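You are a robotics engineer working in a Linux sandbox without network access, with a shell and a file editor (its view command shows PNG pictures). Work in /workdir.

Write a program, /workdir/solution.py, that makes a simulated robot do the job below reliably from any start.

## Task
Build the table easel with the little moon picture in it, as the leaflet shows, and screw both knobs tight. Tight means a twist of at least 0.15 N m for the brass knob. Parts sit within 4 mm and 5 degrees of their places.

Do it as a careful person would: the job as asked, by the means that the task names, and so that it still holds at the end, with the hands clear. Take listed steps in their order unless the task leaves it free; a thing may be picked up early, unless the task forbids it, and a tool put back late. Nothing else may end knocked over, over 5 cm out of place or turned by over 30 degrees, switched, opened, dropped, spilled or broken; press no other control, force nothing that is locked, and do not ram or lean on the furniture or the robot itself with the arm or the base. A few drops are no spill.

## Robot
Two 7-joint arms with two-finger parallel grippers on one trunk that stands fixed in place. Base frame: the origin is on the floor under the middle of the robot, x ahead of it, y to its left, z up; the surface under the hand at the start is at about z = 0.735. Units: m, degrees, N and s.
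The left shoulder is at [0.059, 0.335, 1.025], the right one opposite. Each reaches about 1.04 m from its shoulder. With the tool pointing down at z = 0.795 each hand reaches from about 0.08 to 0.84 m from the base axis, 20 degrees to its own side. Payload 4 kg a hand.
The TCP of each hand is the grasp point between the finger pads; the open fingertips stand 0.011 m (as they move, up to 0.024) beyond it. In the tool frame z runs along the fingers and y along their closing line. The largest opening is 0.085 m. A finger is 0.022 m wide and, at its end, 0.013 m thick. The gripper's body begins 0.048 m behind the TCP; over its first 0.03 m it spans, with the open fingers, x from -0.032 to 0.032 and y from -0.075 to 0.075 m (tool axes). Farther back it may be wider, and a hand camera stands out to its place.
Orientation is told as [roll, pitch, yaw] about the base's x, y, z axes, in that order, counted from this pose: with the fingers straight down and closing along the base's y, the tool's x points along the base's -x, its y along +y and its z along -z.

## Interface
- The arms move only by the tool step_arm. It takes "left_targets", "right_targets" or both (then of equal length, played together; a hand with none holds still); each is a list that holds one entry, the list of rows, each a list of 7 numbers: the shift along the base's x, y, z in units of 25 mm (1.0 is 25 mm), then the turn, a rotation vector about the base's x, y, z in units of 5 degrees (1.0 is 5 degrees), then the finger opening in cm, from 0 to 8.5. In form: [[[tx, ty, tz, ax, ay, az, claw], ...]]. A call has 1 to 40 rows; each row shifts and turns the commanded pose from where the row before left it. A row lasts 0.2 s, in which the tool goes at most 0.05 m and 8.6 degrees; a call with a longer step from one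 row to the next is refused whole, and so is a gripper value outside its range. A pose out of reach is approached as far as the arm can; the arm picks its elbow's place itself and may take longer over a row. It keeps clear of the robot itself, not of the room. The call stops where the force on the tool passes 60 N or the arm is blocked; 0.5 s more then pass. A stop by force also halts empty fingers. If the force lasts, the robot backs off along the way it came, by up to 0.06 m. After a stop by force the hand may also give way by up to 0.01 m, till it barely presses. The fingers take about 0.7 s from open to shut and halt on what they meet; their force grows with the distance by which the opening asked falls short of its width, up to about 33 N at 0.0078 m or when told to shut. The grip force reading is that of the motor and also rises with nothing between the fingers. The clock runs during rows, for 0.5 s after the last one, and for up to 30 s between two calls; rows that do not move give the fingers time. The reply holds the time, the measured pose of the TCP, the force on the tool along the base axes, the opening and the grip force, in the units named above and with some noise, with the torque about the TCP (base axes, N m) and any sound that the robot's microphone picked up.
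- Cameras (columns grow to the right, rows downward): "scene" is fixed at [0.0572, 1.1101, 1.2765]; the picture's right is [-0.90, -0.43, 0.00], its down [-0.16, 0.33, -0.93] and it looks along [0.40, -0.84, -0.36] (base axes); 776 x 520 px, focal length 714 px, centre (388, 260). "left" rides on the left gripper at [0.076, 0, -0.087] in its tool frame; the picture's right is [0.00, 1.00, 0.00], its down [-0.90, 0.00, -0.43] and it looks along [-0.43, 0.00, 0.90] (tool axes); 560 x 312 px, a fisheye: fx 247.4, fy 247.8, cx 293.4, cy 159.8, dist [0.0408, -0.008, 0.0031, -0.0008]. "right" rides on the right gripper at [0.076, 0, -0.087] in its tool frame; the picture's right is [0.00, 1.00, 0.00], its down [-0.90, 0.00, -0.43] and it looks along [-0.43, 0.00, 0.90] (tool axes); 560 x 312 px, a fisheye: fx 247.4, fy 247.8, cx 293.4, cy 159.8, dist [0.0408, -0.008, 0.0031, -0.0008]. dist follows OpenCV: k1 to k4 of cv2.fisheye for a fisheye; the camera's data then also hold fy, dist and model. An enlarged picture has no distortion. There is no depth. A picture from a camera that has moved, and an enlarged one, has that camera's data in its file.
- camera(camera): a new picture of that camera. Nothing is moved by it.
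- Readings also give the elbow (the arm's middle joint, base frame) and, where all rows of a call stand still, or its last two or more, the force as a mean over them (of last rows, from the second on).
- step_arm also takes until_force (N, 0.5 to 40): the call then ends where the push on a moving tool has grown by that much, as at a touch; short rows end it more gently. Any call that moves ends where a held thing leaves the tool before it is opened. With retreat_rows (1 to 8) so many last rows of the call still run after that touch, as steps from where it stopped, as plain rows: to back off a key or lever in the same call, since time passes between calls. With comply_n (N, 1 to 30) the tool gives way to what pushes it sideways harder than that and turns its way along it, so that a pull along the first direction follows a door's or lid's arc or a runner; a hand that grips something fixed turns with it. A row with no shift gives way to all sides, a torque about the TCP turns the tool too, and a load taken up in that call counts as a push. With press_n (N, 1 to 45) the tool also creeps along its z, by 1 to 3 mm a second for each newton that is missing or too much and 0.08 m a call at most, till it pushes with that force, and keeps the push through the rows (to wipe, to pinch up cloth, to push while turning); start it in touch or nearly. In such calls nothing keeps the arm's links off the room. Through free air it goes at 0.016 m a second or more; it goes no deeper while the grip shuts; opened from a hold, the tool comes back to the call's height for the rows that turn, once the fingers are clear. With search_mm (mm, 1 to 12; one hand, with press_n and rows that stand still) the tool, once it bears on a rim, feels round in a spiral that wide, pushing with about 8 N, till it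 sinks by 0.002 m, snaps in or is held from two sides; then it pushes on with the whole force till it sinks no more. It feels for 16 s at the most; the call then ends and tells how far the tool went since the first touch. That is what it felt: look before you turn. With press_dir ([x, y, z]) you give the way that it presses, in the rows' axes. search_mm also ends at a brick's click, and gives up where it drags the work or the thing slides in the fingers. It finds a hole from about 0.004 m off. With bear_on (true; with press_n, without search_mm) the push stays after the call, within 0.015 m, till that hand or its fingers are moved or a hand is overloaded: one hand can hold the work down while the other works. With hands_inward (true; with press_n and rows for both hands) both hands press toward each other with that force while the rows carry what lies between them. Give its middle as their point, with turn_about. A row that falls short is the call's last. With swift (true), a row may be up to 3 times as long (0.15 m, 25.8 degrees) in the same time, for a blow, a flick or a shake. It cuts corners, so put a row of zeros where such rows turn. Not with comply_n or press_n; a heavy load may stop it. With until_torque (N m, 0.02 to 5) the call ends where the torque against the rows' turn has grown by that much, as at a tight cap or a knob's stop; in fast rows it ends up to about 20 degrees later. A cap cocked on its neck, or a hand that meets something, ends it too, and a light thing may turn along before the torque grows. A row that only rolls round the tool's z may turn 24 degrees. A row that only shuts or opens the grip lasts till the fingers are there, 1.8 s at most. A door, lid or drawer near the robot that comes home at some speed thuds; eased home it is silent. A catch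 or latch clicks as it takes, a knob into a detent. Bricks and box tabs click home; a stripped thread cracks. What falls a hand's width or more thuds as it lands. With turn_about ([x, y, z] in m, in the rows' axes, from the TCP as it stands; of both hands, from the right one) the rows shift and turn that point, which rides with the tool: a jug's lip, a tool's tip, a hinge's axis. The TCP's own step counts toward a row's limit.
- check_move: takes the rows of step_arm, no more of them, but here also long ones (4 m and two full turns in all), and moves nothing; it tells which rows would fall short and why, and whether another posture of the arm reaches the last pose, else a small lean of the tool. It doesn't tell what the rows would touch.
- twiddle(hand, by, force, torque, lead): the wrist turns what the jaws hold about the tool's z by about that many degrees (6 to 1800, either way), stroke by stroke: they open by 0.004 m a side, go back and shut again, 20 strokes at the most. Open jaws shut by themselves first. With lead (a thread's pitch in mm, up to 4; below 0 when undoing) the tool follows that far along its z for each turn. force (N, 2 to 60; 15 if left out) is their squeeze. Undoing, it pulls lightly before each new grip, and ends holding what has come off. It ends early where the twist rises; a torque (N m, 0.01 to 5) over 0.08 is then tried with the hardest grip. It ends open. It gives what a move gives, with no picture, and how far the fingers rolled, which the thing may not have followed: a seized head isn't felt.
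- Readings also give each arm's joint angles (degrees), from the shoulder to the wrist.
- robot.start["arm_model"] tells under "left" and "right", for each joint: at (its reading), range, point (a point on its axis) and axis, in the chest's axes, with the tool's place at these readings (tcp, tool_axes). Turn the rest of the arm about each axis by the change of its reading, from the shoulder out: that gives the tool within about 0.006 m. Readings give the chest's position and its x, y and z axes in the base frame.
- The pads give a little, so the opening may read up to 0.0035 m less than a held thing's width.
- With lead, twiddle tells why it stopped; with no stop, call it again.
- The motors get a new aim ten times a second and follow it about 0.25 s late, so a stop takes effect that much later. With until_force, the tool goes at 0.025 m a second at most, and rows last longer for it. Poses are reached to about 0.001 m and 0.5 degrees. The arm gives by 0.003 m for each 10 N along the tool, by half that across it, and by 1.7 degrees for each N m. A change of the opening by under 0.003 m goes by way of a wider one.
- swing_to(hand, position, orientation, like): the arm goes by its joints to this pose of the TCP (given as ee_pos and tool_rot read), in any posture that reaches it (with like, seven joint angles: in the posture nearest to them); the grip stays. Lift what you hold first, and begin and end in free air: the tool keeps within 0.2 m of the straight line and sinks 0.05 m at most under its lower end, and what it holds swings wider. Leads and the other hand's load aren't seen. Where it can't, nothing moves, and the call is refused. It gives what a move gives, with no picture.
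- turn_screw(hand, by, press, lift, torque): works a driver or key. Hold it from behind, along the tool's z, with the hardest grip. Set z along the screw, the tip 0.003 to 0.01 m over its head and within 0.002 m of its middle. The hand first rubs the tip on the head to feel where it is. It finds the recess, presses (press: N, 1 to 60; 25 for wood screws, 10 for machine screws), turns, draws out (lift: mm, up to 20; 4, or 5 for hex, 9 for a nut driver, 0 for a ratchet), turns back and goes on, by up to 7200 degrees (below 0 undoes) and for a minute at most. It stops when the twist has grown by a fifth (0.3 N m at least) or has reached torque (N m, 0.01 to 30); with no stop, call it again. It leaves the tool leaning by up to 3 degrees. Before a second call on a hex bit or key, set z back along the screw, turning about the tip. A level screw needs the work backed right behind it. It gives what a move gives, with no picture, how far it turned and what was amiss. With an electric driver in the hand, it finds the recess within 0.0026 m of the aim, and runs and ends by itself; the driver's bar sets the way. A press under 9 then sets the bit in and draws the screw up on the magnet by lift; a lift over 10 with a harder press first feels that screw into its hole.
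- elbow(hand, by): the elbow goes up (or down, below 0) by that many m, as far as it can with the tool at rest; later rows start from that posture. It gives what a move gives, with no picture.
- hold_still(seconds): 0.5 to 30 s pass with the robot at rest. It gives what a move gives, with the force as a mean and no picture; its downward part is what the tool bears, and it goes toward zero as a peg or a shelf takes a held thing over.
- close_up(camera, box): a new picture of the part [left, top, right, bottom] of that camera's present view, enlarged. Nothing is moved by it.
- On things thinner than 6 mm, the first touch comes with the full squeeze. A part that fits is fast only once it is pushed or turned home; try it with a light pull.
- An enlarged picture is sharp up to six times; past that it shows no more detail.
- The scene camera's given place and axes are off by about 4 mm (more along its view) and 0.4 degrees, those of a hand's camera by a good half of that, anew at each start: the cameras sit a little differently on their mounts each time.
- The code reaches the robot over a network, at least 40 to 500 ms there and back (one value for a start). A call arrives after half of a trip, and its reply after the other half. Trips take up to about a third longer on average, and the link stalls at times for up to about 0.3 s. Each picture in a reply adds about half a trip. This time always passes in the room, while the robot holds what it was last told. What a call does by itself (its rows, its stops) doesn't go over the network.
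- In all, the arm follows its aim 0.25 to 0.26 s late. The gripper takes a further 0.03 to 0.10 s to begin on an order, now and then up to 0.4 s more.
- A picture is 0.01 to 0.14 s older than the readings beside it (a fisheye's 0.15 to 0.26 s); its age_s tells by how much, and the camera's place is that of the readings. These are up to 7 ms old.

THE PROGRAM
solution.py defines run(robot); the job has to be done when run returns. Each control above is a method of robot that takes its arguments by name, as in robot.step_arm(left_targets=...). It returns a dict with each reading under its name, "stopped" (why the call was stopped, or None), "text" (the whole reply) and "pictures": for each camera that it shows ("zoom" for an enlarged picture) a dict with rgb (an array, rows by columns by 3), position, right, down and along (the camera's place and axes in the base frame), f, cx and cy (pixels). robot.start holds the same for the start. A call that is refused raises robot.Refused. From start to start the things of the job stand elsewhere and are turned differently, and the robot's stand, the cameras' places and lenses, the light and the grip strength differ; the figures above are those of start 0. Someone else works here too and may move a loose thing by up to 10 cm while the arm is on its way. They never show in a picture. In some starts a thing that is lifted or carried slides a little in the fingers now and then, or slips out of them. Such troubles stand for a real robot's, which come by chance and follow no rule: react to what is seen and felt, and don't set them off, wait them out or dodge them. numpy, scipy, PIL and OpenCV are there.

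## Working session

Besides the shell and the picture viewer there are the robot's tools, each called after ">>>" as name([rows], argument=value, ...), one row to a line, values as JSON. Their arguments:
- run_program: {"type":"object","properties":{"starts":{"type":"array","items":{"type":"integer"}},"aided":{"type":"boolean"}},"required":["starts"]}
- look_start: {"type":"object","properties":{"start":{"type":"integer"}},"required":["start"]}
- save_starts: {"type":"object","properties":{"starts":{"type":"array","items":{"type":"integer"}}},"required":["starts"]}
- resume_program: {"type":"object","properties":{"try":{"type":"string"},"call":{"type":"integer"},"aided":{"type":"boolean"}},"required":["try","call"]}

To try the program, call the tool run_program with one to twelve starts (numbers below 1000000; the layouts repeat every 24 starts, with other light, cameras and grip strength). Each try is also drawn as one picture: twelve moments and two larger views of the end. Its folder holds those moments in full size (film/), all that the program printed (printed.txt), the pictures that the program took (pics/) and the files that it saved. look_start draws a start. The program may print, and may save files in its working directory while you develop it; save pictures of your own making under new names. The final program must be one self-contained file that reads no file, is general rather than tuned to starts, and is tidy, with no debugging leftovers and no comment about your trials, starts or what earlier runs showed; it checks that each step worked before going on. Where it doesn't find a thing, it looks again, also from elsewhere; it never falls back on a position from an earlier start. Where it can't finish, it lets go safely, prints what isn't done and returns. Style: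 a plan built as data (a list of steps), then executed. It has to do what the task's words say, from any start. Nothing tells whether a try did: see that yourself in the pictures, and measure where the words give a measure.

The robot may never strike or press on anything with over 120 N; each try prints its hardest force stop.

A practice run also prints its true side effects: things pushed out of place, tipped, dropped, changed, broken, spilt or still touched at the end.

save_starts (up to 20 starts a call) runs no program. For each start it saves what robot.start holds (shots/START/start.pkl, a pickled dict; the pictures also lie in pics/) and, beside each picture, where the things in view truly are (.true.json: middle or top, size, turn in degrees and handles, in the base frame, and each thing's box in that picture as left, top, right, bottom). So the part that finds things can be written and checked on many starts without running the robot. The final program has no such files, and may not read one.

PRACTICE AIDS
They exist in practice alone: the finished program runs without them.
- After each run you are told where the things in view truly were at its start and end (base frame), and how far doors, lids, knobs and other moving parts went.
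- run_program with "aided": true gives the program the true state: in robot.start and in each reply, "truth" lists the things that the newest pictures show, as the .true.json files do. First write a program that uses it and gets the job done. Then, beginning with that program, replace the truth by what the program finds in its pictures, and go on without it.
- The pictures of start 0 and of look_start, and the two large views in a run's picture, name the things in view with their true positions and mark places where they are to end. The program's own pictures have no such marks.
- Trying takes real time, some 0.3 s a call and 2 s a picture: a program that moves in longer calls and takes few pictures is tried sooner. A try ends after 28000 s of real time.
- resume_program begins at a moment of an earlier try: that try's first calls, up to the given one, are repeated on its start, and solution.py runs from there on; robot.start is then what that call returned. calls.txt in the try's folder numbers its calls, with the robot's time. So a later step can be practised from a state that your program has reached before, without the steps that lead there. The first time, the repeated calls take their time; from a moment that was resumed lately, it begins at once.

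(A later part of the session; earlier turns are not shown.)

```bash
cd /workdir; cat src/20_shapes.py; dev/top.sh 041_start101 | tail -40
```

```text
# ---------------------------------------------------------------- the parts and their edges

GRAZING = 0.12
SEAT = shift(z=0.0495) @ spin(X, -10)
MAST_X = (-0.05, 0.05)
MAST_LENGTH = 0.158
STUD_LENGTH = 0.022
SOCKET_DEPTH = 0.035
PLATE = 0.012
ALL_ROUND = range(0, 360, 30)


def edge(a, b, one, other, rounding=0.0, count=None):
    """Samples along an edge: point, tangent, the normals of both faces, and (rounding, 0, 0)."""
    count = count or max(2, round(np.sqrt(np.linalg.norm(b - a) / MM)))
    return np.array([[a + (b - a) * (k + 1) / (count + 1), unit(b - a), one, other, rounding * X]
                     for k in range(count)])


def box_edges(boxes, rounding=0.0):
    """The outer edges of a set of boxes."""
    found = []
    for pose, half in zip(boxes.poses, boxes.halves):
        for k, s, t in itertools.product(range(3), (-1, 1), (-1, 1)):
            along, one, other = np.roll(pose[:3, :3].T, -k, axis=0)
            length, out, up = np.roll(half, -k)
            middle = pose[:3, 3] + s * out * one + t * up * other
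            found.append(edge(middle - length * along, middle + length * along, s * one, t * other, rounding * MM))
    found = np.concatenate(found)
    aside = 0.3 * MM * (found[:, 2] - found[:, 3])
    return found[~(boxes.contain(found[:, 0] + aside) | boxes.contain(found[:, 0] - aside))]


def figure(pose, corners, count=None):
    """The rim of a hole or a painted figure in the xy plane of a pose; corners in mm."""
    points, normal = apply(pose, np.c_[corners, np.zeros(len(corners))] * MM), pose[:3, 2]
    return np.concatenate([edge(a, b, normal, normal, count=count) for a, b in zip(points, np.roll(points, 1, 0))])


def square(pose, side):
    return figure(pose, np.array([(-1, -1), (1, -1), (1, 1), (-1, 1)]) * side / 2)


def circle(pose, radius, count=16):
    angles = np.arange(count) * 2 * np.pi / count
    return figure(pose, np.c_[np.cos(angles), np.sin(angles)] * radius / np.cos(np.pi / count), 1)


def turned(rings, count=48):
    """Samples on a smooth round surface; a ring is (radius, height, tilt of its normal)."""
    found = []
    for (radius, height, tilt), angle in itertools.product(rings, np.arange(count) * 2 * np.pi / count):
        outward = np.array([np.cos(angle), np.sin(angle), 0])
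        normal = outward * np.cos(np.radians(tilt)) + Z * np.sin(np.radians(tilt))
        found.append([(radius * outward + height * Z) * MM, 0 * X, normal, normal, 0 * X])
    return np.array(found)


def pale_wood(hue, saturation, brightness):
    return ((hue > 20) & (hue < 80) & (saturation > 0.13)) | (brightness > 1.3)


def dark_wood(hue, saturation, brightness):
    return (hue < 32) & (saturation > 0.13)


def brass(hue, saturation, brightness):
    return (hue > 32) & (hue < 60) & (saturation > 0.5)


class Shape:
    """A rigid thing: its boxes, edges and colour, and its broad piece that shows from above.

    `rests` are the ways it can lie, each with the number of quarter turns that bring it to the first, its
    usual one. After any of the `spins` about its z it looks the same.
    """

    def __init__(self, name, boxes, edges, colour=None, rests=((0, np.eye(4)),), spins=(0,), inset=0.9):
        self.name, self.boxes, self.edges = name, boxes, np.concatenate(edges)
        self.colour, self.rests, self.spins = colour, rests, spins
        self.rest, self.top = rests[0][1], (self, np.eye(4))
        self.inner = boxes.grown(-inset * MM)
        self.core = (self.inner.corners()[0] + self.inner.poses[0, :3, 3]) / 2
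        self.middle, self.lengthwise = self.core.mean(0), np.eye(3)[boxes.halves[0].argmax()]

    def laid(self, pose):
        """The nearest way to rest on the table: its number of quarter turns, and the pose."""
        turns, rest = max(((turns, rest @ spin(Z, angle)) for turns, rest in self.rests for angle in self.spins),
                          key=lambda way: way[1][2, :3] @ pose[2, :3] - 0.01 * abs(TABLE_Z + way[1][2, 3] - pose[2, 3]))
        level = pose @ about(self.middle, tipping(rest[2, :3], pose[2, :3]))
        return turns, shift(z=TABLE_Z + rest[2, 3] - level[2, 3]) @ level

    def near(self, a, b, metres, degrees):
        """Whether two poses of the thing are about the same."""
        turn = tilt_between(a[:3, 2], b[:3, 2]) if len(self.spins) > 1 else angle_between(a, b)
        return turn < degrees and np.linalg.norm(apply(a, self.middle) - apply(b, self.middle)) < metres

    def lies_flat(self, pose):
        return self.near(pose, self.laid(pose)[1], 2 * MM, 4)

    def carrying(self, riders):
        """This shape with others fixed to it, each given with its pose in this one's frame."""
        whole = copy.copy(self)
        for shape, pose in riders:
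            edges = shape.edges.copy()
            edges[:, :4] = edges[:, :4] @ pose[:3, :3].T
            edges[:, 0] += pose[:3, 3]
            whole.edges = np.concatenate([whole.edges, edges])
            whole.boxes, whole.inner = whole.boxes + shape.boxes.at(pose), whole.inner + shape.inner.at(pose)
            if shape.boxes.halves[0, 0] > 0.05 and pose[2, 3] > whole.top[1][2, 3]:
                whole.top = shape, pose
        return whole

    def outline(self, eye):
        """Points and tangents of the edges that show from an eye, in the thing's own frame."""
        points, tangents, one, other, rounding = self.edges.transpose(1, 0, 2)
        sight = unit(eye - points)
        facing = np.array([(one * sight).sum(1), (other * sight).sum(1)])
        smooth = ~tangents.any(1)
        shown = np.where(smooth, np.abs(facing[0] - 0.02) < 0.07, facing.max(0) > GRAZING)
        tangents = np.where(smooth[:, None], unit(np.cross(one, sight)), tangents)
        rim = unit(np.cross(tangents, sight))
        rim *= np.sign((rim * (one + other)).sum(1, keepdims=True))
        bulge = np.where(facing.min(0)[:, None] < GRAZING, rim, unit(one + other))
        points = points + rounding[:, :1] * (bulge - one - other)
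        shown[shown] = ~self.inner.hide(points[shown], eye)
        return points[shown], tangents[shown]


def resting(boxes, *ways):
    """Rests on the table, from their numbers of quarter turns and their orientations."""
    return [(turns, shift(z=-boxes.at(turn).corners()[..., 2].min()) @ turn) for turns, turn in ways]


def slat_rests(boxes, overturned):
    """A slat is righted by way of standing it on one end."""
    return resting(boxes, (0, np.eye(4)), (2, spin(X, overturned)), (2, spin(X, 90)), (2, spin(X, -90)),
                   (1, spin(Y, 90)), (1, spin(Y, -90)))


def base_shape():
    block = Boxes.spans((-75, 75, -17, 17, -40, 0)).at(SEAT)
    feet = Boxes.spans((-79, -53, -49, 81, 0, 11), (53, 79, -49, 81, 0, 11))
    bevels = box_edges(feet, 2.2)
    sockets = [square(SEAT @ shift(x), 14.4) for x in MAST_X]
    return Shape('base', block + feet, [box_edges(block), bevels[bevels[:, 0, 2] > MM], *sockets], pale_wood)


def mast_shape():
    wood, stud = Boxes.spans((-7, 7, -7, 7, 0, 158)), Boxes.spans((-2.5, 2.5, -2.5, 2.5, 158, 180))
    edges = box_edges(wood, 2.0)
    edges[edges[:, 1, 2] != 0, 4] = 0
    thread = turned([(3, height, 0) for height in range(161, 175, 3)])
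    return Shape('mast', wood + stud, [edges, thread], pale_wood, resting(wood, (0, spin(Y, 90))), (0, 90, 180, 270))


def ledge_shape():
    boxes = Boxes.spans((-85, 85, -29, 14, 0, 12), (-85, 85, -29, -24, 12, 18))
    holes = [square(shift(x, 0, PLATE), 15.2) for x in MAST_X]
    return Shape('ledge', boxes, [box_edges(boxes), *holes], dark_wood, slat_rests(boxes, 189))


def bar_shape():
    boxes = Boxes.spans((-70, 70, -29, 14, 6, 18), (-70, 70, -29, -24, 0, 6), (-70, 70, 9, 14, 0, 6))
    holes = [circle(shift(x, 0, 0.018), 4) for x in MAST_X]
    return Shape('top bar', boxes, [box_edges(boxes), *holes], pale_wood, slat_rests(boxes, 180))


def picture_shape(thickness=15.0, moon_radii=(11.9, 16.4)):
    boxes = Boxes.spans((-75, 75, -thickness / 2, thickness / 2, 0, 110))
    moon = [circle(shift(-0.042, -0.0075, 0.0812) @ spin(X, 90), radius) for radius in moon_radii]
    return Shape('picture', boxes, [box_edges(boxes), *moon], rests=[(0, shift(z=0.008))] + resting(
        boxes, (0, np.eye(4)), (1, spin(X, -90)), (1, spin(X, 90))))


def holder_shape():
    boxes = Boxes.spans((-40, 40, -35, 35, 0, 8), (-40, 40, -18, -9, 8, 30), (-40, 40, 9, 18, 8, 30))
    return Shape('picture holder', boxes, [box_edges(boxes)])


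def knob_shape():
    side = [(12.6, height, 0) for height in (2, 5, 8, 11)] + [(12.6, 12, tilt) for tilt in range(7, 36, 7)]
    dome = [(16.2 * np.cos(a), 1.8 + 16.2 * np.sin(a), np.degrees(a)) for a in np.radians(range(39, 86, 7))]
    foot, shoulder = circle(np.eye(4), 12.6, 24), circle(shift(z=0.012), 12.6, 24)
    foot[:, 2], foot[:, 3] = unit(foot[:, 0]), -Z
    shoulder[:, 2] = shoulder[:, 3] = foot[:, 2]
    rests = (0, np.eye(4)), (1, shift(z=0.0128) @ spin(Y, 90)), (2, shift(z=0.018) @ spin(Y, 180))
    return Shape('knob', Boxes.spans((-12, 12, -12, 12, 0, 18)), [turned(side + dome), foot, shoulder], brass,
                 rests, ALL_ROUND, inset=3.5)


def leaflet_shape():
    face = spin(X, -29.5) @ spin(X, 90)
    boxes = Boxes.spans((-210, 210, 0, 302, -5, 0)).at(face) + Boxes.spans(
        (-210, 210, 150, 193, 0, 262), (-210, 210, 100, 150, 0, 170), (-210, 210, 50, 100, 0, 82))
    panels = [figure(face, [(x, y), (x + 101, y), (x + 101, y + 132), (x, y + 132)], 4)
              for x in (-202, -101, 0, 101) for y in (9, 141)]
    border = figure(face, [(-210, 0), (210, 0), (210, 302), (-210, 302)], 20)
    return Shape('leaflet', boxes, [border, *panels])


def table_shape():
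    """The table's top, from its front edge on, with the wall and the window sill behind it."""
    boxes = Boxes.spans((0, 440, -900, 1200, -60, 0), (440, 600, -900, 1200, -60, 1200),
                        (372, 440, -900, 1200, 108, 146))
    return Shape('table', boxes, [edge(-0.4 * Y, 0.5 * Y, Z, -X, count=90)])


BASE, MAST, LEDGE, BAR = base_shape(), mast_shape(), ledge_shape(), bar_shape()
PICTURE, HOLDER, KNOB = picture_shape(), holder_shape(), knob_shape()
LEAFLET, TABLE = leaflet_shape(), table_shape()


: == 0 find the table call 0
14: == 1 find the parts call 14
49: == 2 set the base within reach call 49
51: MOVE base left grip (0 -0 47 | -170 0 -180) from (608 120 735 | 0 0 -94) to (629 120 735 | 0 0 90) SHIFT
70: == 3 put in the first mast call 70
74: MOVE mast left grip (-20 -0 101 | -180 -78 -0) from (551 311 742 | 9 90 3) to (635 70 750 | 10 -0 -90) mount
88: !! TROUBLE the mast slipped out of the fingers <order>
88: == 3 put in the first mast call 88
102: MOVE mast left grip (-20 -0 101 | -180 -78 -0) from (572 237 742 | 20 90 24) to (635 70 750 | 10 0 -90) mount
141: == 4 put in the second mast call 141
151: !! TROUBLE there is no way to move the mast mount/next_move
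151: == 4 put in the second mast call 151
157: !! TROUBLE there is no way to move the mast mount/next_move
157: == 4 put in the second mast call 157
163: !! TROUBLE there is no way to move the mast mount/next_move
163: == 4 put in the second mast call 163
169: !! TROUBLE there is no way to move the mast mount/next_move
169: == 4 put in the second mast call 169
175: !! TROUBLE there is no way to move the mast mount/next_move
175: == 4 put in the second mast call 175
181: !! TROUBLE there is no way to move the mast mount/next_move
181: == 4 put in the second mast call 181
187: !! TROUBLE there is no way to move the mast mount/next_move
187: == 4 put in the second mast call 187
193: !! TROUBLE there is no way to move the mast mount/next_move
193: == 4 put in the second mast call 193
199: !! TROUBLE there is no way to move the mast mount/next_move
```

```bash
cd /workdir; ls runs/041_start101 | head -60 | tr '\n' ' '; cat dev/kin.py; cat dev/rl.py | head -80
```

```text
calls.txt cp0.pkl cp14.pkl cp141.pkl cp151.pkl cp157.pkl cp163.pkl cp169.pkl cp175.pkl cp181.pkl cp187.pkl cp193.pkl cp49.pkl cp70.pkl cp88.pkl film film.png fits.pkl pics printed.txt solution.py trace.txt truth.pkl view10.pkl view101.pkl view104.pkl view106.pkl view114.pkl view122.pkl view123.pkl view127.pkl view128.pkl view13.pkl view130.pkl view14.pkl view140.pkl view141.pkl view146.pkl view147.pkl view152.pkl view153.pkl view158.pkl view159.pkl view16.pkl view164.pkl view165.pkl view170.pkl view171.pkl view176.pkl view177.pkl view18.pkl view182.pkl view183.pkl view188.pkl view189.pkl view194.pkl view195.pkl view20.pkl view23.pkl view25.pkl import lib
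from lib import *
from ds import *
import traceback,os
G=lib.__dict__
def layout(s):
    T={}
    for f in glob.glob(f'/workdir/shots/{s}/pics/*.true.json'):
        for t in json.load(open(f))['things']: T[(t['name'],tuple(t['centre']))]=t
    if s in STARTS:
        for t in load(s)[1]:
            if not any(k[0]==t['name'] and np.linalg.norm(np.subtract(k[1],t['centre']))<.01 for k in T): T[(t['name'],tuple(t['centre']))]=t
    return list(T.values())
NM={'easel base':(BASE,(0,.016,0)),'little moon picture':(PICTURE,(0,0,0)),'easel ledge':(LEDGE,(0,-.0075,0)),'easel top bar':(BAR,(0,-.0075,0)),'easel mast':(MAST,(0,0,.09)),'brass knob':(KNOB,(0,0,0))}
class Fake:
    class Refused(Exception): pass
    def __init__(s,start):
        s.start=start; s.arms={n:Arm(n,start) for n in('left','right')}; s.clock=0; s.swings=s.elbows=0; s.want=0.014
    def reply(s):
        r={'stopped':None,'text':''}
        for n,a in s.arms.items():
            r.update({n+'_ee_pos':a.pose[:3,3],n+'_tool_rot':Rotation.from_matrix((a.pose@DOWN)[:3,:3]).as_euler('xyz',degrees=True),n+'_joint angles':a.joints,n+'_gripper_width':a.width,n+'_ft_force':np.zeros(3),n+'_wrist_torque':np.zeros(3)})
        return r
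    def step_arm(s,left_targets=None,right_targets=None,**o):
        for n,t in(('left',left_targets),('right',right_targets)):
            if not t: continue
            a=s.arms[n]; assert len(t[0])<=40
            for r in t[0]:
                assert np.linalg.norm(r[:3])<=2 and np.linalg.norm(r[3:6])*5<=(24 if abs(unit(np.array(r[3:6]))@a.pose[:3,2])>.9999 else 8.6),r
                g=frame(a.pose[:3,3]+np.array(r[:3])*.025,rodrigues(np.radians(r[3:6])*5)@a.pose[:3,:3])
                a.joints=a.step(a.joints,g)
                if (a.joints<a.limits[:,0]-2).any() or (a.joints>a.limits[:,1]+2).any() or a.slack(g)<-.003: print('   !! falls short',n,a.joints.round(),round(a.slack(g),3))
                a.pose=g; a.width=max(r[6]/100,s.want if r[6]<=0.71 else 0); s.clock+=.2
        s.clock+=.8; return s.reply()
    def swing_to(s,hand,position,orientation,like):
        a=s.arms[hand]; a.joints=np.array(like); a.pose=frame(position,Rotation.from_euler('xyz',orientation,degrees=True).as_matrix())@DOWN
        for g in glide(a.forward(a.joints)[0],a.pose,step=.01,angle=2): a.joints=a.step(a.joints,g)
        if os.environ.get('V'): print(hand,a.joints.round(),round(a.droop(a.joints)))
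        pass; s.swings+=1; s.clock+=3; return s.reply()
    def elbow(s,hand,by):
        a=s.arms[hand]
        if by<0:
            z=a.forward(a.joints)[2][3,2]+by; goal=a.forward(a.joints)[0]; sg=-a.side*int(os.environ.get('SIDE',1))
            while a.forward(a.joints)[2][3,2]>z:
                _,axes,points=a.forward(a.joints); sp=3*np.linalg.svd(np.hstack([cross(axes,goal[:3,3]-points),axes]).T)[2][-1]
                a.joints=a.step(a.joints,goal,max(sp,-sp,key=lambda w:sg*a.droop(a.joints+w)))
            if hand=='left': s.work.note.append('LOW%d'%a.droop(a.joints))
        else: a.joints=a.lifted(a.joints)
        s.clock+=2; s.elbows+=1; return s.reply()
    def twiddle(s,**k): s.clock+=10; return s.reply()
class DV:
    def __init__(s,arm): s.pose=arm.pose@HAND_CAMERA
    def shows(s,p,b): return np.ones(len(p))
def setup(work,T,jig=None):
    leaf=[t for t in T if t['name']=='leaflet'][0]; work.edge=0.3065+round((leaf['centre'][0]-.32-.3065)/.05)*.05
    work.leaflet=LEAFLET.boxes.at(on_table(leaf['centre'][0]-.095,leaf['centre'][1],leaf['yaw']))
    work.room=TABLE.boxes.at(on_table(work.edge,0,0))+work.leaflet.grown(.004)
    for t in T:
        c=t['centre']
        if t['name'] in NM:
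            sh,off=NM[t['name']]; work.parts.append(Part(sh,on_table(c[0],c[1],t['yaw']+(90 if sh is MAST else 0))@sh.rest@shift(*-np.array(off))))
        elif 'foot_top_z' in t and t['name'] not in('leaflet','picture holder'):
            work.room+=Boxes([on_table(c[0],c[1],t['yaw'])],[(t['size'][0]/2+.012,t['size'][1]/2+.012,t['foot_top_z'][1]-TABLE_Z+.02)])
    find_holder(work,[])
    if jig: jig(work)
    for arm in work.arms:
        work.go(arm,viewpoint(np.array([0.55,0.22*arm.side,TABLE_Z]),0.45,0,0,90*arm.side)); work.go(arm,viewpoint(np.array([0.5,0.25*arm.side,TABLE_Z]),0.45,0,0,180))
    for arm in work.arms:
        arm.park=G['park_pose'](work,arm) if 'park_pose' in G else viewpoint(np.array([work.edge+0.15,0.28*arm.side,TABLE_Z]),0.45,-45*arm.side,12,180); work.park(arm)
Workplace.picture=lambda self,arm,subjects=():DV(arm)
Workplace.refit=lambda self,*a,**k:True
G['support']=lambda *a,**k:(1,1)
G['overhang']=lambda *a:0
G['confirm']=lambda work,arm,part,in_base,views:setattr(part,'local',in_base) or True
G['has_moved']=G['check_way_round']=G['lies_elsewhere']=lambda *a:False
G['find_fallen']=lambda work,part,views:part.put(part.shape.laid(part.pose)[1],None)
def _rd(work,arm,seated):
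    for k in range(2): regrip(work,arm,seated,-STROKE); roll(work,arm,STROKE-arm.wrist)
G['run_down']=_rd
_pick=pick_up
def pick(work,move):
    work.robot.want=move.grip.width; part=move.part
    p=part.pose@move.grip.pose; q=move.target@move.grip.pose
    work.note.append('%s:%s%d/%d'%(part.shape.name.split()[-1][:3],move.arm.name[0].upper(),np.degrees(np.arccos(-p[2,2].clip(-1,1))),np.degrees(np.arccos(-q[2,2].clip(-1,1))))+('' if move.place is not None else '*(%d,%d,%d)'%(*(move.target-part.pose)[:2,3]*1e3,angle_between(move.target,part.pose))))
    return _pick(work,move)
G['pick_up']=pick
_feel=Workplace.feel
def feel(self,arm,goal,force,pace=.005,**o):
    if pace==.0007: goal=goal@shift(z=-.006)
    return _feel(self,arm,goal,force,pace,**o) or (.006 if pace==.002 else 0)
Workplace.feel=feel
_po=picture_offset
def po(work,arm):
    _po(work,arm); work.robot.want=.015; work.note.append('ctr'); return 0.005*(work.note.count('ctr')==1)
G['picture_offset']=po
def sim(s,jig=None):
    r=Fake(pickle.load(open(f'/workdir/shots/{s}/start.pkl','rb'))); work=r.work=Workplace(r); work.note=[]; t0=time.time(); res='ok'; n=0
    try:
        setup(work,layout(s),jig)
        while (st:=first(st for st in PLAN if not st.done(work))):
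            n+=1; st.action(work,*st.arguments)
            if n>22: raise Trouble('loop')
        clear_hands(work)
    except Exception as e: res='FAIL %s <%s>'%(e,'/'.join(f.name for f in traceback.extract_tb(e.__traceback__)[1:]))
    print(s,res,' '.join(work.note),'sw%d el%d t%d cpu%d'%(r.swings,r.elbows,r.clock,time.time()-t0),flush=True); return work
if __name__=='__main__':
    for s in map(int,sys.argv[1:]): sim(s)
"""load real-run logs"""
from lib import *
import lib,io,os,warnings
warnings.filterwarnings('ignore', message='Gimbal')
class U(pickle.Unpickler):
    def find_class(s,m,n): return lib.__dict__[n] if n in('Part','Arm','Workplace','Boxes','View','Grip','Move') else super().find_class(m,n)
    def persistent_load(s,p):
        if p[0]=='shape': return next(v for v in lib.__dict__.values() if isinstance(v,Shape) and v.name==p[1])
        if p[0]=='robot': return None
        return list(FITTINGS.values())[p[1]].places[p[2]]
def rundir(r): return glob.glob(f'/workdir/runs/{r}')[0] if '_' in r else None
def checkpoint(r,n):
    k,state,start=U(open(f'/workdir/runs/{r}/cp{n}.pkl','rb')).load(); w=Workplace.__new__(Workplace); w.__dict__.update(state); w.start=start; [(setattr(a,"bounds",getattr(a,"bounds",EASY_JOINTS)),setattr(a,"missed",getattr(a,"missed",[]))) for a in w.arms]; [setattr(p,"finished",getattr(p,"finished",getattr(p,"tight",False))) for p in w.parts]; return w
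def records(r,name):
    out=[]
    with open(f'/workdir/runs/{r}/{name}.pkl','rb') as f:
        try:
            while True: out.append(pickle.load(f))
        except EOFError: return out
SH={v.name:v for v in lib.__dict__.values() if isinstance(v,Shape)}
def mkview(d,mount=None):
    g=d['given']; v=View(dict(rgb=cv2.imdecode(d['jpg'],1),position=g[:3,3],right=g[:3,0],down=g[:3,1],along=g[:3,2],f=d['focal'],cx=d['centre'][0]+.5,cy=d['centre'][1]+.5),d['mount'] if mount is None else mount,Boxes(*d['blockers'])); v.n=d['n']; v.arm=d['arm']; v.parts=d['parts']; return v
def views(r):
    if os.path.exists(f'/workdir/runs/{r}/views.pkl'): return {d['n']:d for d in records(r,'views')}
    return {d['n']:d for d in (pickle.load(open(f,'rb')) for f in glob.glob(f'/workdir/runs/{r}/view*.pkl'))}
def fmt(pose): return '(%.1f %.1f %.1f | %.1f %.1f %.1f)' % (*(pose[:3, 3] * 1e3), *Rotation.from_matrix(pose[:3, :3]).as_euler('xyz', degrees=True))
```

View /workdir/runs/041_start101/film.png

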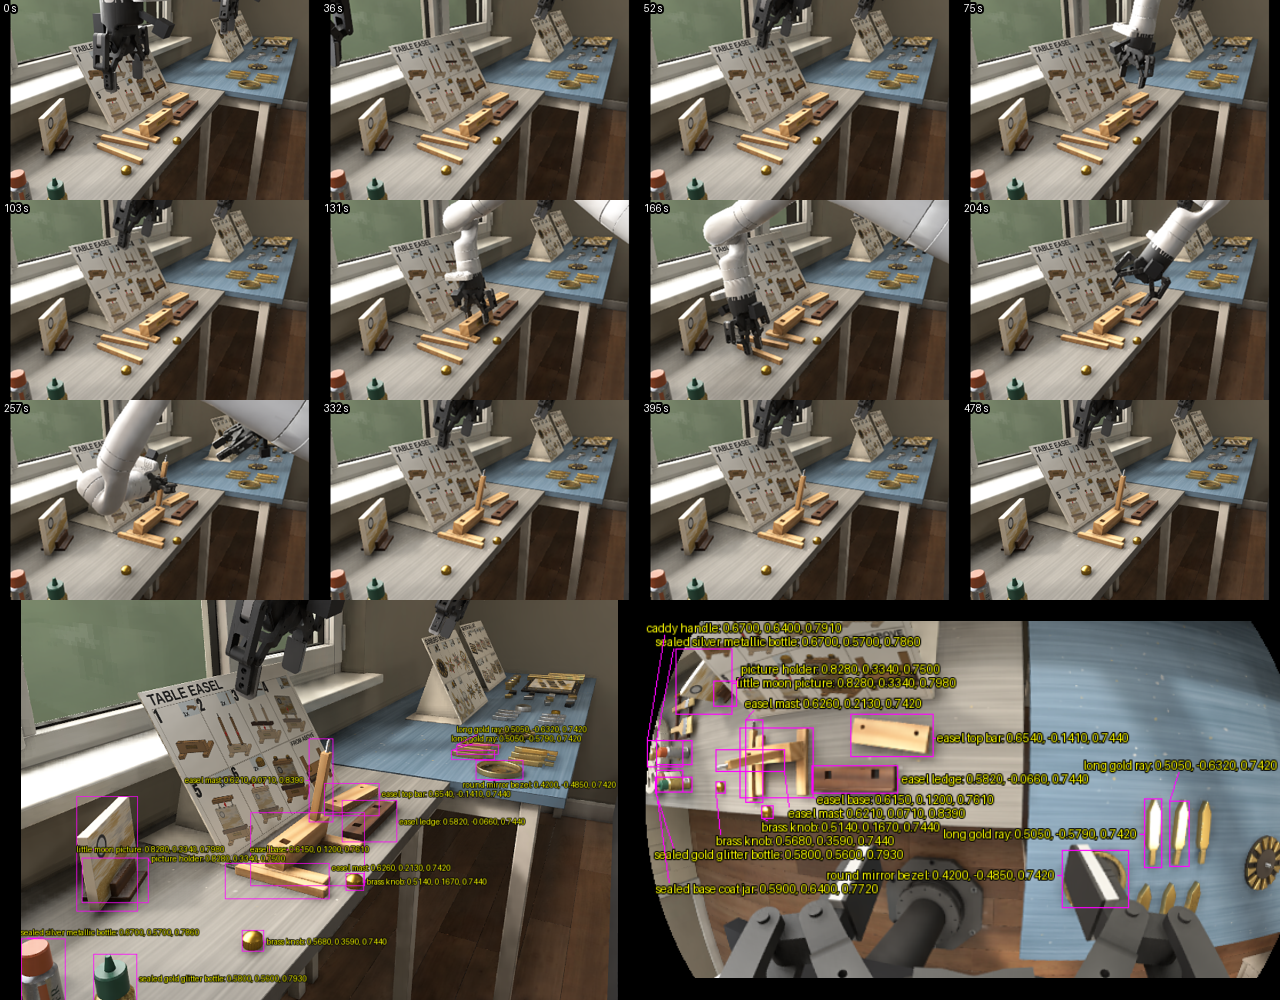

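```bash
cd /workdir/dev; export OMP_NUM_THREADS=1; cat > s101.py <<'E'
from kcp import *
w=from_cp('041_start101',151)
for p in w.parts: print(p.shape.name, rl.fmt(p.pose), p.carrier and p.carrier.shape.name, p.lost)
print(w.edge)
base=w.one(BASE); m=[p for p in w.all(MAST) if p.place is None][0]
print('gap',m.boxes().gap(base.boxes()))
for a in w.arms: w.park(a); a.bounds=WIDE_JOINTS
h=holds(w,base,FOOT_GRIPS,0.0); print(len(h),[(x.arm.name,why.ftool(base.pose@x.grip.pose)) for x in h[:10]])
easel=w.load(base).at(base.pose)
around = [part.boxes() for part in w.parts if not part.rides(base)] + [w.room.at(shift(z=-0.008))]
names=[part.shape.name for part in w.parts if not part.rides(base)]+['room']
margins = [min(0.004, easel.gap(thing) - MM) for thing in around]
print(list(zip(names,np.round(margins,4))))
C=Counter()
for k,site in enumerate(itertools.islice(free_sites(w, base, BASE.laid(base.pose)[1], (0, 30, -30, 60, -60, 90, -90)),300)):
    site=shift(z=.5*MM)@site
    whole_way = logm(site @ inverse(base.pose)).real
    arc = [expm(share * whole_way) for share in np.linspace(0, 1, 11)[1:]]
    hit=first(n for change in arc for thing,margin,n in zip(around,margins,names) if easel.at(change).gap(thing)<margin)
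    C[hit]+=1
    if k<25: print(rl.fmt(site),hit)
print(C)
E
python3 s101.py
```

```text
base (630.7 120.4 734.9 | -0.0 -0.0 90.6) None False
picture (827.6 334.1 743.0 | 0.0 -0.0 -64.4) picture holder False
picture holder (827.8 334.4 735.0 | 0.0 0.0 -64.1) None False
ledge (589.5 -66.1 735.0 | -0.0 -0.0 -89.6) None False
top bar (661.6 -142.3 735.0 | 0.0 0.0 -99.2) None False
mast (535.4 214.4 742.0 | -1.5 90.0 -1.9) None False
mast (637.5 70.4 750.0 | 10.7 0.0 -89.4) base False
knob (567.8 359.0 735.0 | 0.0 -0.0 -0.2) None False
knob (514.1 167.4 735.0 | -0.0 0.0 117.2) None False
0.5032841972096571
gap 0.006590171497697509
7 [('left', '(556,53,761 lean35 az0 tw-179)'), ('right', '(556,53,761 lean35 az0 tw-179)'), ('left', '(561,53,762 lean20 az0 tw0)'), ('right', '(561,53,762 lean20 az0 tw0)'), ('left', '(556,53,761 lean35 az0 tw0)'), ('right', '(556,53,761 lean35 az0 tw0)'), ('right', '(551,53,759 lean50 az0 tw-179)')]
[('picture', np.float64(0.004)), ('picture holder', np.float64(0.004)), ('ledge', np.float64(0.004)), ('top bar', np.float64(0.004)), ('mast', np.float64(0.004)), ('knob', np.float64(0.004)), ('knob', np.float64(0.004)), ('room', np.float64(0.004))]
(689.8 320.0 735.5 | -0.0 -0.0 90.6) mast
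(609.8 340.0 735.5 | -0.0 -0.0 90.6) mast
(630.3 321.7 735.5 | -0.0 -0.0 60.6) mast
(673.2 283.5 735.5 | -0.0 -0.0 0.6) mast
(710.3 338.2 735.5 | -0.0 -0.0 120.6) mast
(630.3 378.2 735.5 | -0.0 -0.0 120.6) mast
(673.3 316.5 735.5 | -0.0 -0.0 -179.4) mast
(689.8 420.0 735.5 | -0.0 -0.0 90.6) mast
(710.3 381.7 735.5 | -0.0 -0.0 60.6) mast
(691.5 383.0 735.5 | -0.0 -0.0 30.6) mast
(673.2 363.5 735.5 | -0.0 -0.0 0.6) mast
(691.6 417.0 735.5 | -0.0 -0.0 150.6) mast
(673.3 416.5 735.5 | -0.0 -0.0 -179.4) mast
(613.2 443.5 735.5 | -0.0 -0.0 0.6) mast
(631.6 -263.0 735.5 | -0.0 -0.0 150.6) ledge
(609.8 -300.0 735.5 | -0.0 -0.0 90.6) ledge
(690.3 -301.8 735.5 | -0.0 -0.0 120.6) ledge
(613.3 -283.5 735.5 | -0.0 -0.0 -179.4) ledge
(630.3 -318.3 735.5 | -0.0 -0.0 60.6) ledge
(749.8 -320.0 735.5 | -0.0 -0.0 90.6) ledge
(671.5 -317.0 735.5 | -0.0 -0.0 30.6) ledge
(613.2 -316.5 735.5 | -0.0 -0.0 0.6) ledge
(753.3 -283.5 735.5 | -0.0 -0.0 -179.4) ledge
(731.6 -383.0 735.5 | -0.0 -0.0 150.6) ledge
(753.2 -316.5 735.5 | -0.0 -0.0 0.6) ledge
Counter({'mast': 14, 'ledge': 12})
```

```bash
cd /workdir; export OMP_NUM_THREADS=1; rm -rf dev/src_v8; cp -r src dev/src_v8; python3 - <<'E'
import sys; sys.path.insert(0,'dev'); from sub import sub
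sub('src/50_handling.py','''    margins = [min(0.004, easel.gap(thing) - MM) for thing in around]

    def slide_to(site):
        whole_way = logm(site @ inverse(base.pose)).real
        arc = [expm(share * whole_way) for share in np.linspace(0, 1, 11)[1:]]
        if any(easel.at(change).gap(thing) < margin for change in arc for thing, margin in zip(around, margins)):
            return None
''','''    margins = [min(0.004, easel.gap(thing) - MM) for thing in around]

    def slide_to(site):
        whole_way = logm(site @ inverse(base.pose)).real
        arc = [expm(share * whole_way) for share in np.linspace(0, 1, 11)[1:]]
        if not work.on_table(easel.at(arc[-1])) or any(
                easel.at(change).gap(thing) < margin for change in arc for thing, margin in zip(around, margins)):
            return None
''')
sub('src/50_handling.py','''    sites = free_sites(work, base, BASE.laid(base.pose)[1], (0, 30, -30, 60, -60, 90, -90)) if ways_to_hold else ()
    return first(slide_to(shift(z=0.5 * MM) @ site) for site in itertools.islice(sites, 300))
''','''    stance = BASE.laid(base.pose)[1]
    roomy = itertools.islice(free_sites(work, base, stance, (0, 30, -30, 60, -60, 90, -90)), 300)
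    near = (frame(apply(spin(Z, angle), way * MM * X)) @ stance for way in (35, 22, 14) for angle in ALL_ROUND)
    sites = itertools.chain(roomy, near) if ways_to_hold else ()
    return first(slide_to(shift(z=0.5 * MM) @ site) for site in sites)
''')
sub('src/50_handling.py','''        if gap > 0.007 and load.at(pose).corners()[..., 0].min() > work.edge + 0.012:''','''        if gap > 0.007 and work.on_table(load.at(pose)):''')
sub('src/40_workplace.py','''    @property
    def area(self):''','''    def on_table(self, boxes):
        return boxes.corners()[..., 0].min() > self.edge + 0.012

    @property
    def area(self):''')
E
./build.sh dev "MOST_TRIES=9"; cd dev; time python3 kcp.py 041_start101 151; cat z2.py; cd ..; dev/top.sh 041_start97 440 | tail -20
```

```text
ok LOW-50 bas:R35/35*(21,0,0) mas:L0/0*(-1,26,0) mas:L11/78 led:L0/10 hol:L30/29*(-94,5,15) pic:L0/10 bar:R0/10 kno:L0/10 kno:L0/10 LOW-51 bas:L20/19*(-22,-20,0) hol:L21/22*(94,-5,15) ctr ctr cpu19
# z2.py RUN CP VIEWS... : search for the lost part
from rl import *
r,n=sys.argv[1],int(sys.argv[2]); w=checkpoint(r,n); V=views(r); vs=[mkview(V[int(k)]) for k in sys.argv[3:]]
p=next(p for p in w.parts if p.lost); t0=time.time()
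pose=search_anyhow(w,p,vs,w.area,Boxes(),True)
print(p.shape.name,pose is not None and (fmt(pose),apply(pose,p.shape.middle),[support(p.shape,pose,[v],w.screens(p),0.8) for v in vs]),time.time()-t0)
482: == 8 put the first knob on its stud call 482
487: MOVE knob left grip (0 0 25 | 180 0 -0) from (510 314 735 | 0 -0 -0) to (377 -67 917 | -5 -9 13) mount
502: !! TROUBLE the knob slipped out of the fingers <order>
502: == 8 put the first knob on its stud call 502
535: !! TROUBLE the knob is not in sight <find_fallen>
535: == 8 put the first knob on its stud call 535
567: !! TROUBLE the knob is not in sight <find_fallen>
567: == 8 put the first knob on its stud call 567
603: !! TROUBLE the knob is not in sight <find_fallen>
603: == 8 put the first knob on its stud call 603
648: !! TROUBLE the knob is not in sight <find_fallen>
648: == 8 put the first knob on its stud call 648
680: !! TROUBLE the knob is not in sight <find_fallen>
680: == 8 put the first knob on its stud call 680
715: !! TROUBLE the knob is not in sight <find_fallen>
715: == 8 put the first knob on its stud call 715
727: MOVE knob left grip (-14 -0 -13 | 0 -35 -180) from (371 209 763 | -177 -5 -141) to (498 271 747 | -98 90 0) SHIFT
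739: !! TROUBLE the fingers did not close on the knob as they should <pick_up>
739: == 8 put the first knob on its stud call 739
779: !! TROUBLE the knob is not in sight <find_fallen>
real	0m19.890s
user	0m19.669s
sys	0m0.205s
```

```bash
cd /workdir; cat src/25_vision.py
```

```text
# ---------------------------------------------------------------- vision

ENOUGH_EDGES = 0.55
DARK, GLARE = 25, 245
ON_TABLE = (20, 20, 0.05, 0.02, 0.02, 15)
NUDGED = (2, 2, 0.05, 0.02, 0.02, 1.5)
ANYHOW = (20, 20, 6, 6, 6, 15)
COARSE = (12, 8, 5, 3, 2, 1)
MEDIUM = (5, 3, 2, 1)
FINE = (3, 2, 1.2, 0.8)
MOUNT_SPREAD = np.r_[1.7 * MM, 1.7 * MM, 3 * MM, np.radians((0.2, 0.2, 0.2))]


def twist_pose(twist):
    return frame(twist[:3], rodrigues(twist[3:]))


class View:
    """An enlarged picture. `mount` is its camera's error (shift, turn), shared by all its pictures."""

    def __init__(self, picture, mount, blockers):
        axes = np.array([picture['right'], picture['down'], picture['along']]).T
        self.given = frame(picture['position'], Rotation.from_matrix(axes).as_matrix())
        self.mount, self.blockers = mount, blockers
        self.focal, self.centre = picture['f'], np.array([picture['cx'], picture['cy']]) - 0.5
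        self.image = cv2.GaussianBlur(picture['rgb'].astype(np.float32), (0, 0), 0.7)
        pixels = self.image[::8, ::8].reshape(-1, 3)
        colourfulness = np.ptp(pixels, axis=1) / (pixels.max(1) + 1)
        dull = (colourfulness <= np.percentile(colourfulness, 50)) & (pixels.max(1) < GLARE)
        self.grey = np.median(pixels[dull], axis=0) + 1 if dull.any() else np.full(3, 200.0)

    @property
    def pose(self):
        return self.given @ twist_pose(self.mount)

    def project(self, points):
        local = apply(inverse(self.pose), points)
        return self.focal * local[..., :2] / np.maximum(local[..., 2:], 1e-4) + self.centre

    def pixels_per_mm(self, point):
        return self.focal * MM / max(apply(inverse(self.pose), point)[2], 0.08)

    def shows(self, points, blockers):
        pixels = self.project(points)
        shown = ((pixels > 5) & (pixels < np.array(self.image.shape[1::-1]) - 6)).all(1)
        shown[shown] = ~(self.blockers + blockers).hide(points[shown], self.pose[:3, 3])
        return shown

    def sample(self, pixels):
        """The colours at a two-dimensional array of pixel places."""
        return cv2.remap(self.image, pixels.astype(np.float32), None, cv2.INTER_LINEAR,
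                         borderMode=cv2.BORDER_REPLICATE)

    def tint(self, pixels):
        """Hue, saturation and brightness, relative to the grey of the picture; glare counts as very bright."""
        colours = self.sample(pixels)
        colours = colours / self.grey * (1 + (colours.max(2, keepdims=True) > GLARE))
        return cv2.split(cv2.cvtColor(colours.astype(np.float32), cv2.COLOR_RGB2HSV))

    def edges_near(self, pixels, along, window):
        """How far across its direction each edge really is, and how plainly it shows (0 to 1)."""
        steps = np.arange(-window - 2, window + 2.1, 0.5)
        across = pixels[:, None] + (along[:, ::-1] * (-1, 1))[:, None] * steps[:, None]
        profile = sum(self.sample(across + k * along[:, None]) for k in (-1.5, 0, 1.5)) / 3
        slope = np.linalg.norm(profile[:, 2:] - profile[:, :-2], axis=2) / (profile[:, 1:-1].mean(2) + DARK)
        before, here, after = slope[:, :-2], slope[:, 1:-1], slope[:, 2:]
        merit = np.sqrt(here) * np.exp(-(steps[2:-2] / window) ** 2) * ((here >= before) & (here > after))
        best = np.arange(len(pixels)), merit.argmax(1)
        finer = (before - after)[best] / ((before + after - 2 * here)[best] - 1e-9) / 4
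        plainness = ((here[best] - 0.025) / 0.075).clip(0, 1) * (merit[best] > 0)
        return steps[2:-2][best[1]] + finer.clip(-1, 1), plainness


def match(shape, pose, view, blockers, window):
    """The edges of a thing in one view: points, directions in the picture, misses and weights."""
    points, tangents = shape.outline(apply(inverse(pose), view.pose[:3, 3]))
    points, tangents = apply(pose, points), tangents @ pose[:3, :3].T
    shown = view.shows(points, blockers)
    points, pixels = points[shown], view.project(points[shown])
    along = unit(view.project(points + 1e-4 * tangents[shown]) - pixels)
    misses, weights = view.edges_near(pixels, along, window) if len(points) else (np.zeros(0),) * 2
    return points, along, misses, weights


def fit(shape, pose, views, blockers, spread=ON_TABLE, pivot=None, windows=COARSE, calibrate=False):
    """Move a pose till the thing's edges lie on those in the views.

    spread (mm and degrees, in the pivot's axes) tells how far it may be off, windows (mm) how far
    to look for an edge in each round. With calibrate, the cameras' mounts are fitted too.
    """
    pivot = frame(apply(pose, shape.middle)) if pivot is None else pivot
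    local, twist = inverse(pivot) @ pose, np.zeros(6)
    mounts = list({id(view.mount): view.mount for view in views}.values()) if calibrate else []
    spread = np.r_[np.multiply(spread[:3], MM), np.radians(spread[3:]), np.tile(MOUNT_SPREAD, len(mounts))]
    for window in windows:
        found = []
        for view in views:
            width = max(2.0, window * view.pixels_per_mm(apply(pose, shape.middle)))
            points, along, miss, weight = match(shape, pose, view, blockers, width)
            camera = view.pose
            seen, across = apply(inverse(camera), points), along[:, ::-1] * (-1, 1)
            rate = view.focal / seen[:, 2:] * np.c_[across, -(across * seen[:, :2]).sum(1) / seen[:, 2]]
            push = rate @ camera[:3, :3].T @ pivot[:3, :3]
            columns = [push, np.cross(apply(inverse(pivot), points), push)]
            columns += [-np.c_[rate, np.cross(seen, rate)] * (view.mount is mount) for mount in mounts]
            found.append((np.hstack(columns), miss, weight, np.full(len(miss), width)))
        rows, misses, weights, widths = map(np.concatenate, zip(*found))
        step, state = np.zeros(len(spread)), np.concatenate([twist, *mounts])
        for scale in (1.0, 0.5, 0.3, 0.2):
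            trust = weights / (1 + ((misses - rows @ step) / np.maximum(widths * scale, 0.5)) ** 2)
            step = np.linalg.solve((rows.T * trust) @ rows + np.diag(spread ** -2.0),
                                   (rows.T * trust) @ misses - state / spread ** 2)
        for k, unknown in enumerate([twist, *mounts]):
            unknown += step[6 * k:6 * k + 6]
        pose = pivot @ twist_pose(twist) @ local
    return pose


def support(shape, pose, views, blockers, tolerance=0.6):
    """How well the views bear out a pose: the weight of the evidence, and the share of edges found."""
    hits, coloured = [], [0.5]
    for view in views:
        width = max(1.2, tolerance * view.pixels_per_mm(apply(pose, shape.middle)))
        points, _, misses, weights = match(shape, pose, view, blockers, 2 * width)
        if len(points):
            washed_out = (weights < 0.3) & (view.sample(view.project(points)[None])[0, :, 1] > GLARE)
            hits.extend((weights * np.exp(-(misses / width) ** 2 / 2))[~washed_out])
        core = apply(pose, shape.core)
        core = core[view.shows(core, blockers)]
        if shape.colour and len(core):
            coloured.extend(shape.colour(*view.tint(view.project(core)[None]))[0])
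    found = sum(hits) * min(1.0, 2 * np.mean(coloured))
    return found - 0.45 * len(hits), found / max(len(hits), 25)


def best_fit(shape, guesses, views, blockers, tolerance=0.6, allowed=lambda pose: True, enough=ENOUGH_EDGES, **options):
    """Of several guesses, the fitted pose that the views bear out best, or None; in a near tie, the first."""
    poses = list(filter(allowed, (fit(shape, guess, views, blockers, **options) for guess in filter(allowed, guesses))))
    rated = [(*support(shape, pose, views, blockers, tolerance), k) for k, pose in enumerate(poses)]
    borne_out = [(evidence + 2 * (k == 0), k) for evidence, share, k in rated if share > enough]
    return poses[max(borne_out)[1]] if borne_out else None


def overhang(pose, view):
    """How far along its x a picture really is from a pose, going by where its white top ends under the camera."""
    side, beyond = np.sign(apply(inverse(pose), view.pose[:3, 3])[0]), np.arange(-15, 15, 0.25)
    lines = apply(pose, np.array([[(side * (75 + x), y, 110) for x in beyond] for y in (-2, 0, 2)]) * MM)
    light = view.sample(view.project(lines)).mean((0, 2))
    dim = light < 0.9 * np.median(light[:16])
    return side * beyond[dim.argmax()] * MM if dim.any() else 0.0


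def table_grid(area, cell, height):
    x, y = np.meshgrid(np.arange(*area[0], cell), np.arange(*area[1], cell))
    return np.dstack([x, y, np.full_like(x, TABLE_Z + height)])


def shown_on_grid(view, grid, blockers, every=4):
    coarse = grid[every // 2::every, every // 2::every]
    shown = view.shows(coarse.reshape(-1, 3), blockers).reshape(coarse.shape[:2])
    return cv2.resize(shown.astype(np.float32), grid.shape[1::-1])


def peaks(score, count, apart):
    score = score.copy()
    for _ in range(count):
        _, best, _, (column, row) = cv2.minMaxLoc(score)
        if best > 0.15:
            yield best, (row, column)
        cv2.circle(score, (column, row), apart, 0, -1)


def edge_maps(views, blockers, grid):
    """For each of eight directions, how plainly the views show an edge at the points of a level grid."""
    maps, seen = np.zeros((8, *grid.shape[:2]), np.float32), 0
    for view in views:
        flat, shown = np.log(view.sample(view.project(grid)) + 60), shown_on_grid(view, grid, blockers)
        gx, gy = cv2.Sobel(flat, -1, 1, 0), cv2.Sobel(flat, -1, 0, 1)
        slopes = [np.linalg.norm(gx * np.sin(a) - gy * np.cos(a), axis=2) for a in np.arange(8) * np.pi / 8]
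        for k in range(8):
            plain = ((slopes[k] - slopes[k - 4] - 0.15) / 0.6).clip(0, 1).astype(np.float32)
            maps[k] += shown * cv2.GaussianBlur(cv2.dilate(plain, None), (0, 0), 0.8)
        seen = seen + shown
    return maps / np.maximum(seen, 1)


def top_rim(shape, rest):
    """Points and directions of the edges round the top of a thing at rest."""
    points = apply(rest, shape.edges[:, 0])
    tangents, one, other = (shape.edges[:, k] @ rest[:3, :3].T for k in (1, 2, 3))
    level = tangents.any(1) & (np.abs(tangents[:, 2]) < 0.3) & (np.maximum(one[:, 2], other[:, 2]) > 0.7)
    rim = level & (points[:, 2] > points[level, 2].max() - 0.007)
    return points[rim], tangents[rim]


def guess_by_outline(shape, stances, views, blockers, area, cell=0.0025, layer=0.005):
    """Scored poses at which the rim of the thing's top lies on edges in the views.

    A stance is a rest, the slope at which the thing leans, and its height over the table.
    """
    spots, pad, yaws = table_grid(area, cell, 0), int(0.1 / cell), np.arange(0, 360, 5)
    rows, columns = spots.shape[:2]

    @functools.lru_cache(None)
    def maps(level):
        return np.pad(edge_maps(views, blockers, spots + level * layer * Z), ((0, 0), (pad, pad), (pad, pad)))

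    for rest, slope, height in stances:
        points, tangents = top_rim(shape, rest)
        middle = (points.max(0) + points.min(0)) / 2
        lean = shift(z=height + middle[2] + np.ptp(points[:, 0]) / 2 * np.sin(np.radians(slope))) @ spin(Y, slope)
        rim, scores = apply(lean, points - middle), []
        for yaw in yaws:
            cells = np.round(apply(spin(Z, yaw), rim) / (cell, cell, layer)).astype(int) + (pad, pad, 0)
            ways = np.round((heading(tangents.T) + yaw) / 22.5).astype(int) % 8
            scores.append(sum(maps(level)[way, j:j + rows, i:i + columns] for (i, j, level), way in zip(cells, ways)))
        for (score, at), flip in itertools.product(peaks(np.max(scores, axis=0) / len(rim), 5, int(0.015 / cell)), (0, 180)):
            yaw = yaws[np.argmax([found[at] for found in scores])]
            yield score, on_table(*spots[at][:2], yaw) @ lean @ spin(Z, flip) @ shift(*-middle) @ rest


def guess_by_colour(shape, stances, views, blockers, area, cell=0.0025):
    """Scored poses at which a small round thing lies on a spot of its colour."""
    for rest, _, height in stances:
        middle = apply(rest, shape.middle)
        grid = table_grid(area, cell, height + middle[2])
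        shown = [shown_on_grid(view, grid, blockers) for view in views]
        spots = sum(s * shape.colour(*view.tint(view.project(grid))) for s, view in zip(shown, views))
        spots = spots / np.maximum(sum(shown), 1)
        spots = cv2.GaussianBlur(spots, (0, 0), 0.006 / cell) - cv2.GaussianBlur(spots, (0, 0), 0.02 / cell)
        for score, at in peaks(spots, 4, int(0.02 / cell)):
            for turn in range(0, 360, 120 if abs(rest[2, 2]) > 0.5 else 45):
                yield score, on_table(*grid[at][:2], turn) @ shift(2 * MM, 0, height) @ shift(*-middle[:2]) @ rest


def guess(shape, stances, views, blockers, area):
    """Poses at which a thing may lie in an area of the table, the likeliest first."""
    scored = (guess_by_colour if shape is KNOB else guess_by_outline)(shape, stances, views, blockers, area)
    return [pose for _, pose in sorted(scored, key=lambda option: -option[0])]


def has_room(shape, pose, blockers):
    return shape.boxes.at(pose).gap(blockers) > -6 * MM


def search(shape, views, blockers, area, tolerance=0.6):
    """The pose of a thing that rests somewhere on the table in its usual way, or None."""
    top, where = shape.top
    guesses = [pose @ inverse(where) for pose in guess(top, [(shape.rest @ where, 0, 0)], views, blockers, area)]
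    return best_fit(shape, guesses, views, blockers, tolerance, lambda pose: has_room(shape, pose, blockers),
                    windows=MEDIUM if shape is KNOB else COARSE)


def clutter(views, known, area, cell=0.005, coarse=4):
    """Columns that hold all the colourful things on the table which are not among the known ones."""
    grid = table_grid(area, cell, 0)
    heights, verdicts = np.zeros(grid.shape[:2], np.float32), []
    for view in views:
        hue, saturation, brightness = view.tint(view.project(grid))
        colourful = (saturation > 0.25) & (brightness > 0.5) & ((hue < 185) | (hue > 260))
        colourful = cv2.dilate(cv2.erode(colourful.astype(np.float32), np.ones((2, 2))), None)
        verdicts.append((2 * colourful - 1) * (shown_on_grid(view, grid, known.grown(0.008), 1) > 0.5))
    standing = np.ones(grid.shape[:2], bool)
    for height in np.arange(0.01, 0.14, 0.01):
        votes = []
        for view, verdict in zip(views, verdicts):
            eye = view.pose[:3, 3]
            behind = eye + (grid - eye) * (eye[2] - TABLE_Z) / (eye[2] - TABLE_Z - height)
            places = (behind - grid[0, 0])[..., :2] / cell
            votes.append(cv2.remap(verdict, places.astype(np.float32), None, cv2.INTER_NEAREST))
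        filled = (np.min(votes, axis=0) >= 0) & (np.sum(votes, axis=0) >= 2)
        heights[filled & standing] = height + 0.01
        standing &= cv2.dilate(filled.astype(np.uint8), np.ones((5, 5))) > 0
    tops = cv2.dilate(heights, np.ones((coarse, coarse)), anchor=(0, 0))[::coarse, ::coarse]
    middles = grid[::coarse, ::coarse][tops > 0] + (coarse - 1) * cell / 2 * (X + Y)
    return Boxes([frame(middle) for middle in middles],
                 [(coarse * cell / 2, coarse * cell / 2, top) for top in tops[tops > 0]])
```

```bash
cd /workdir; export OMP_NUM_THREADS=1; python3 dev/vw.py 041_start97 516 518 520 523; cd dev; cat > s97.py <<'E'
from rl import *
r='041_start97'; w=checkpoint(r,535); V=views(r); vs=[mkview(V[k]) for k in (518,520,523)]
p=next(p for p in w.parts if p.lost)
true=on_table(.521,.395,0)@KNOB.rests[2][1]
print('gap room',KNOB.boxes.at(true).gap(w.room.at(shift(z=-.005))), 'screens',KNOB.boxes.at(true).gap(w.screens(p)))
for k in range(3):
  g=on_table(.521,.395,0)@KNOB.rests[k][1]
  f=fit(KNOB,g,vs,w.screens(p),ANYHOW,windows=MEDIUM); print(fmt(f),support(KNOB,f,vs,w.screens(p),.8),[support(KNOB,f,[v],w.screens(p),.8) for v in vs])
print(search_anyhow(w,p,vs,square_around(true[:3,3]),Boxes(),False))
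near=[(np.round(q[:2,3]*1e3),np.round(h[2]*1e3)) for q,h in zip(w.room.poses,w.room.halves) if np.linalg.norm(q[:2,3]-true[:2,3])<.07]
print(near)
E
python3 s97.py; python3 tru.py 041_start97 knob | tail -5
```

```text
gap room 0.005000000000000039 screens 0.05
(521.9 394.2 739.8 | -1.8 -3.4 -79.7) (np.float64(9.335505376372879), np.float64(0.49342095523894364)) [(np.float64(42.61362962420824), np.float64(0.9082110712280456)), (np.float64(-26.32610550015592), np.float64(0.011231574997401376)), (np.float64(-11.54749627936793), np.float64(0.2637500600101947))]
(517.4 395.9 749.9 | 165.1 66.5 166.2) (np.float64(-31.99273507074696), np.float64(0.3084392253506772)) [(np.float64(18.593905001476124), np.float64(0.6612943750167741)), (np.float64(-31.2187888710983), np.float64(0.010298748294390103)), (np.float64(-25.957124604677958), np.float64(0.06258022978092603))]
(522.2 395.0 751.3 | -176.6 -2.1 143.7) (np.float64(32.5641575284931), np.float64(0.5675601354819245)) [(np.float64(54.34505740272095), np.float64(0.8882665919574271)), (np.float64(-33.357264837311256), np.float64(0.016788768346607037)), (np.float64(2.1222430425136523), np.float64(0.4779242505593902))]
None
[]
5 [((370, 206, 744), 175, 0), ((511, 314, 744), 115, 0)]
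498 [((370, 206, 744), 175, 0), ((511, 315, 744), 115, 0)]
505 [((370, 206, 744), 175, 0), ((521, 395, 744), -167, 180)]
```

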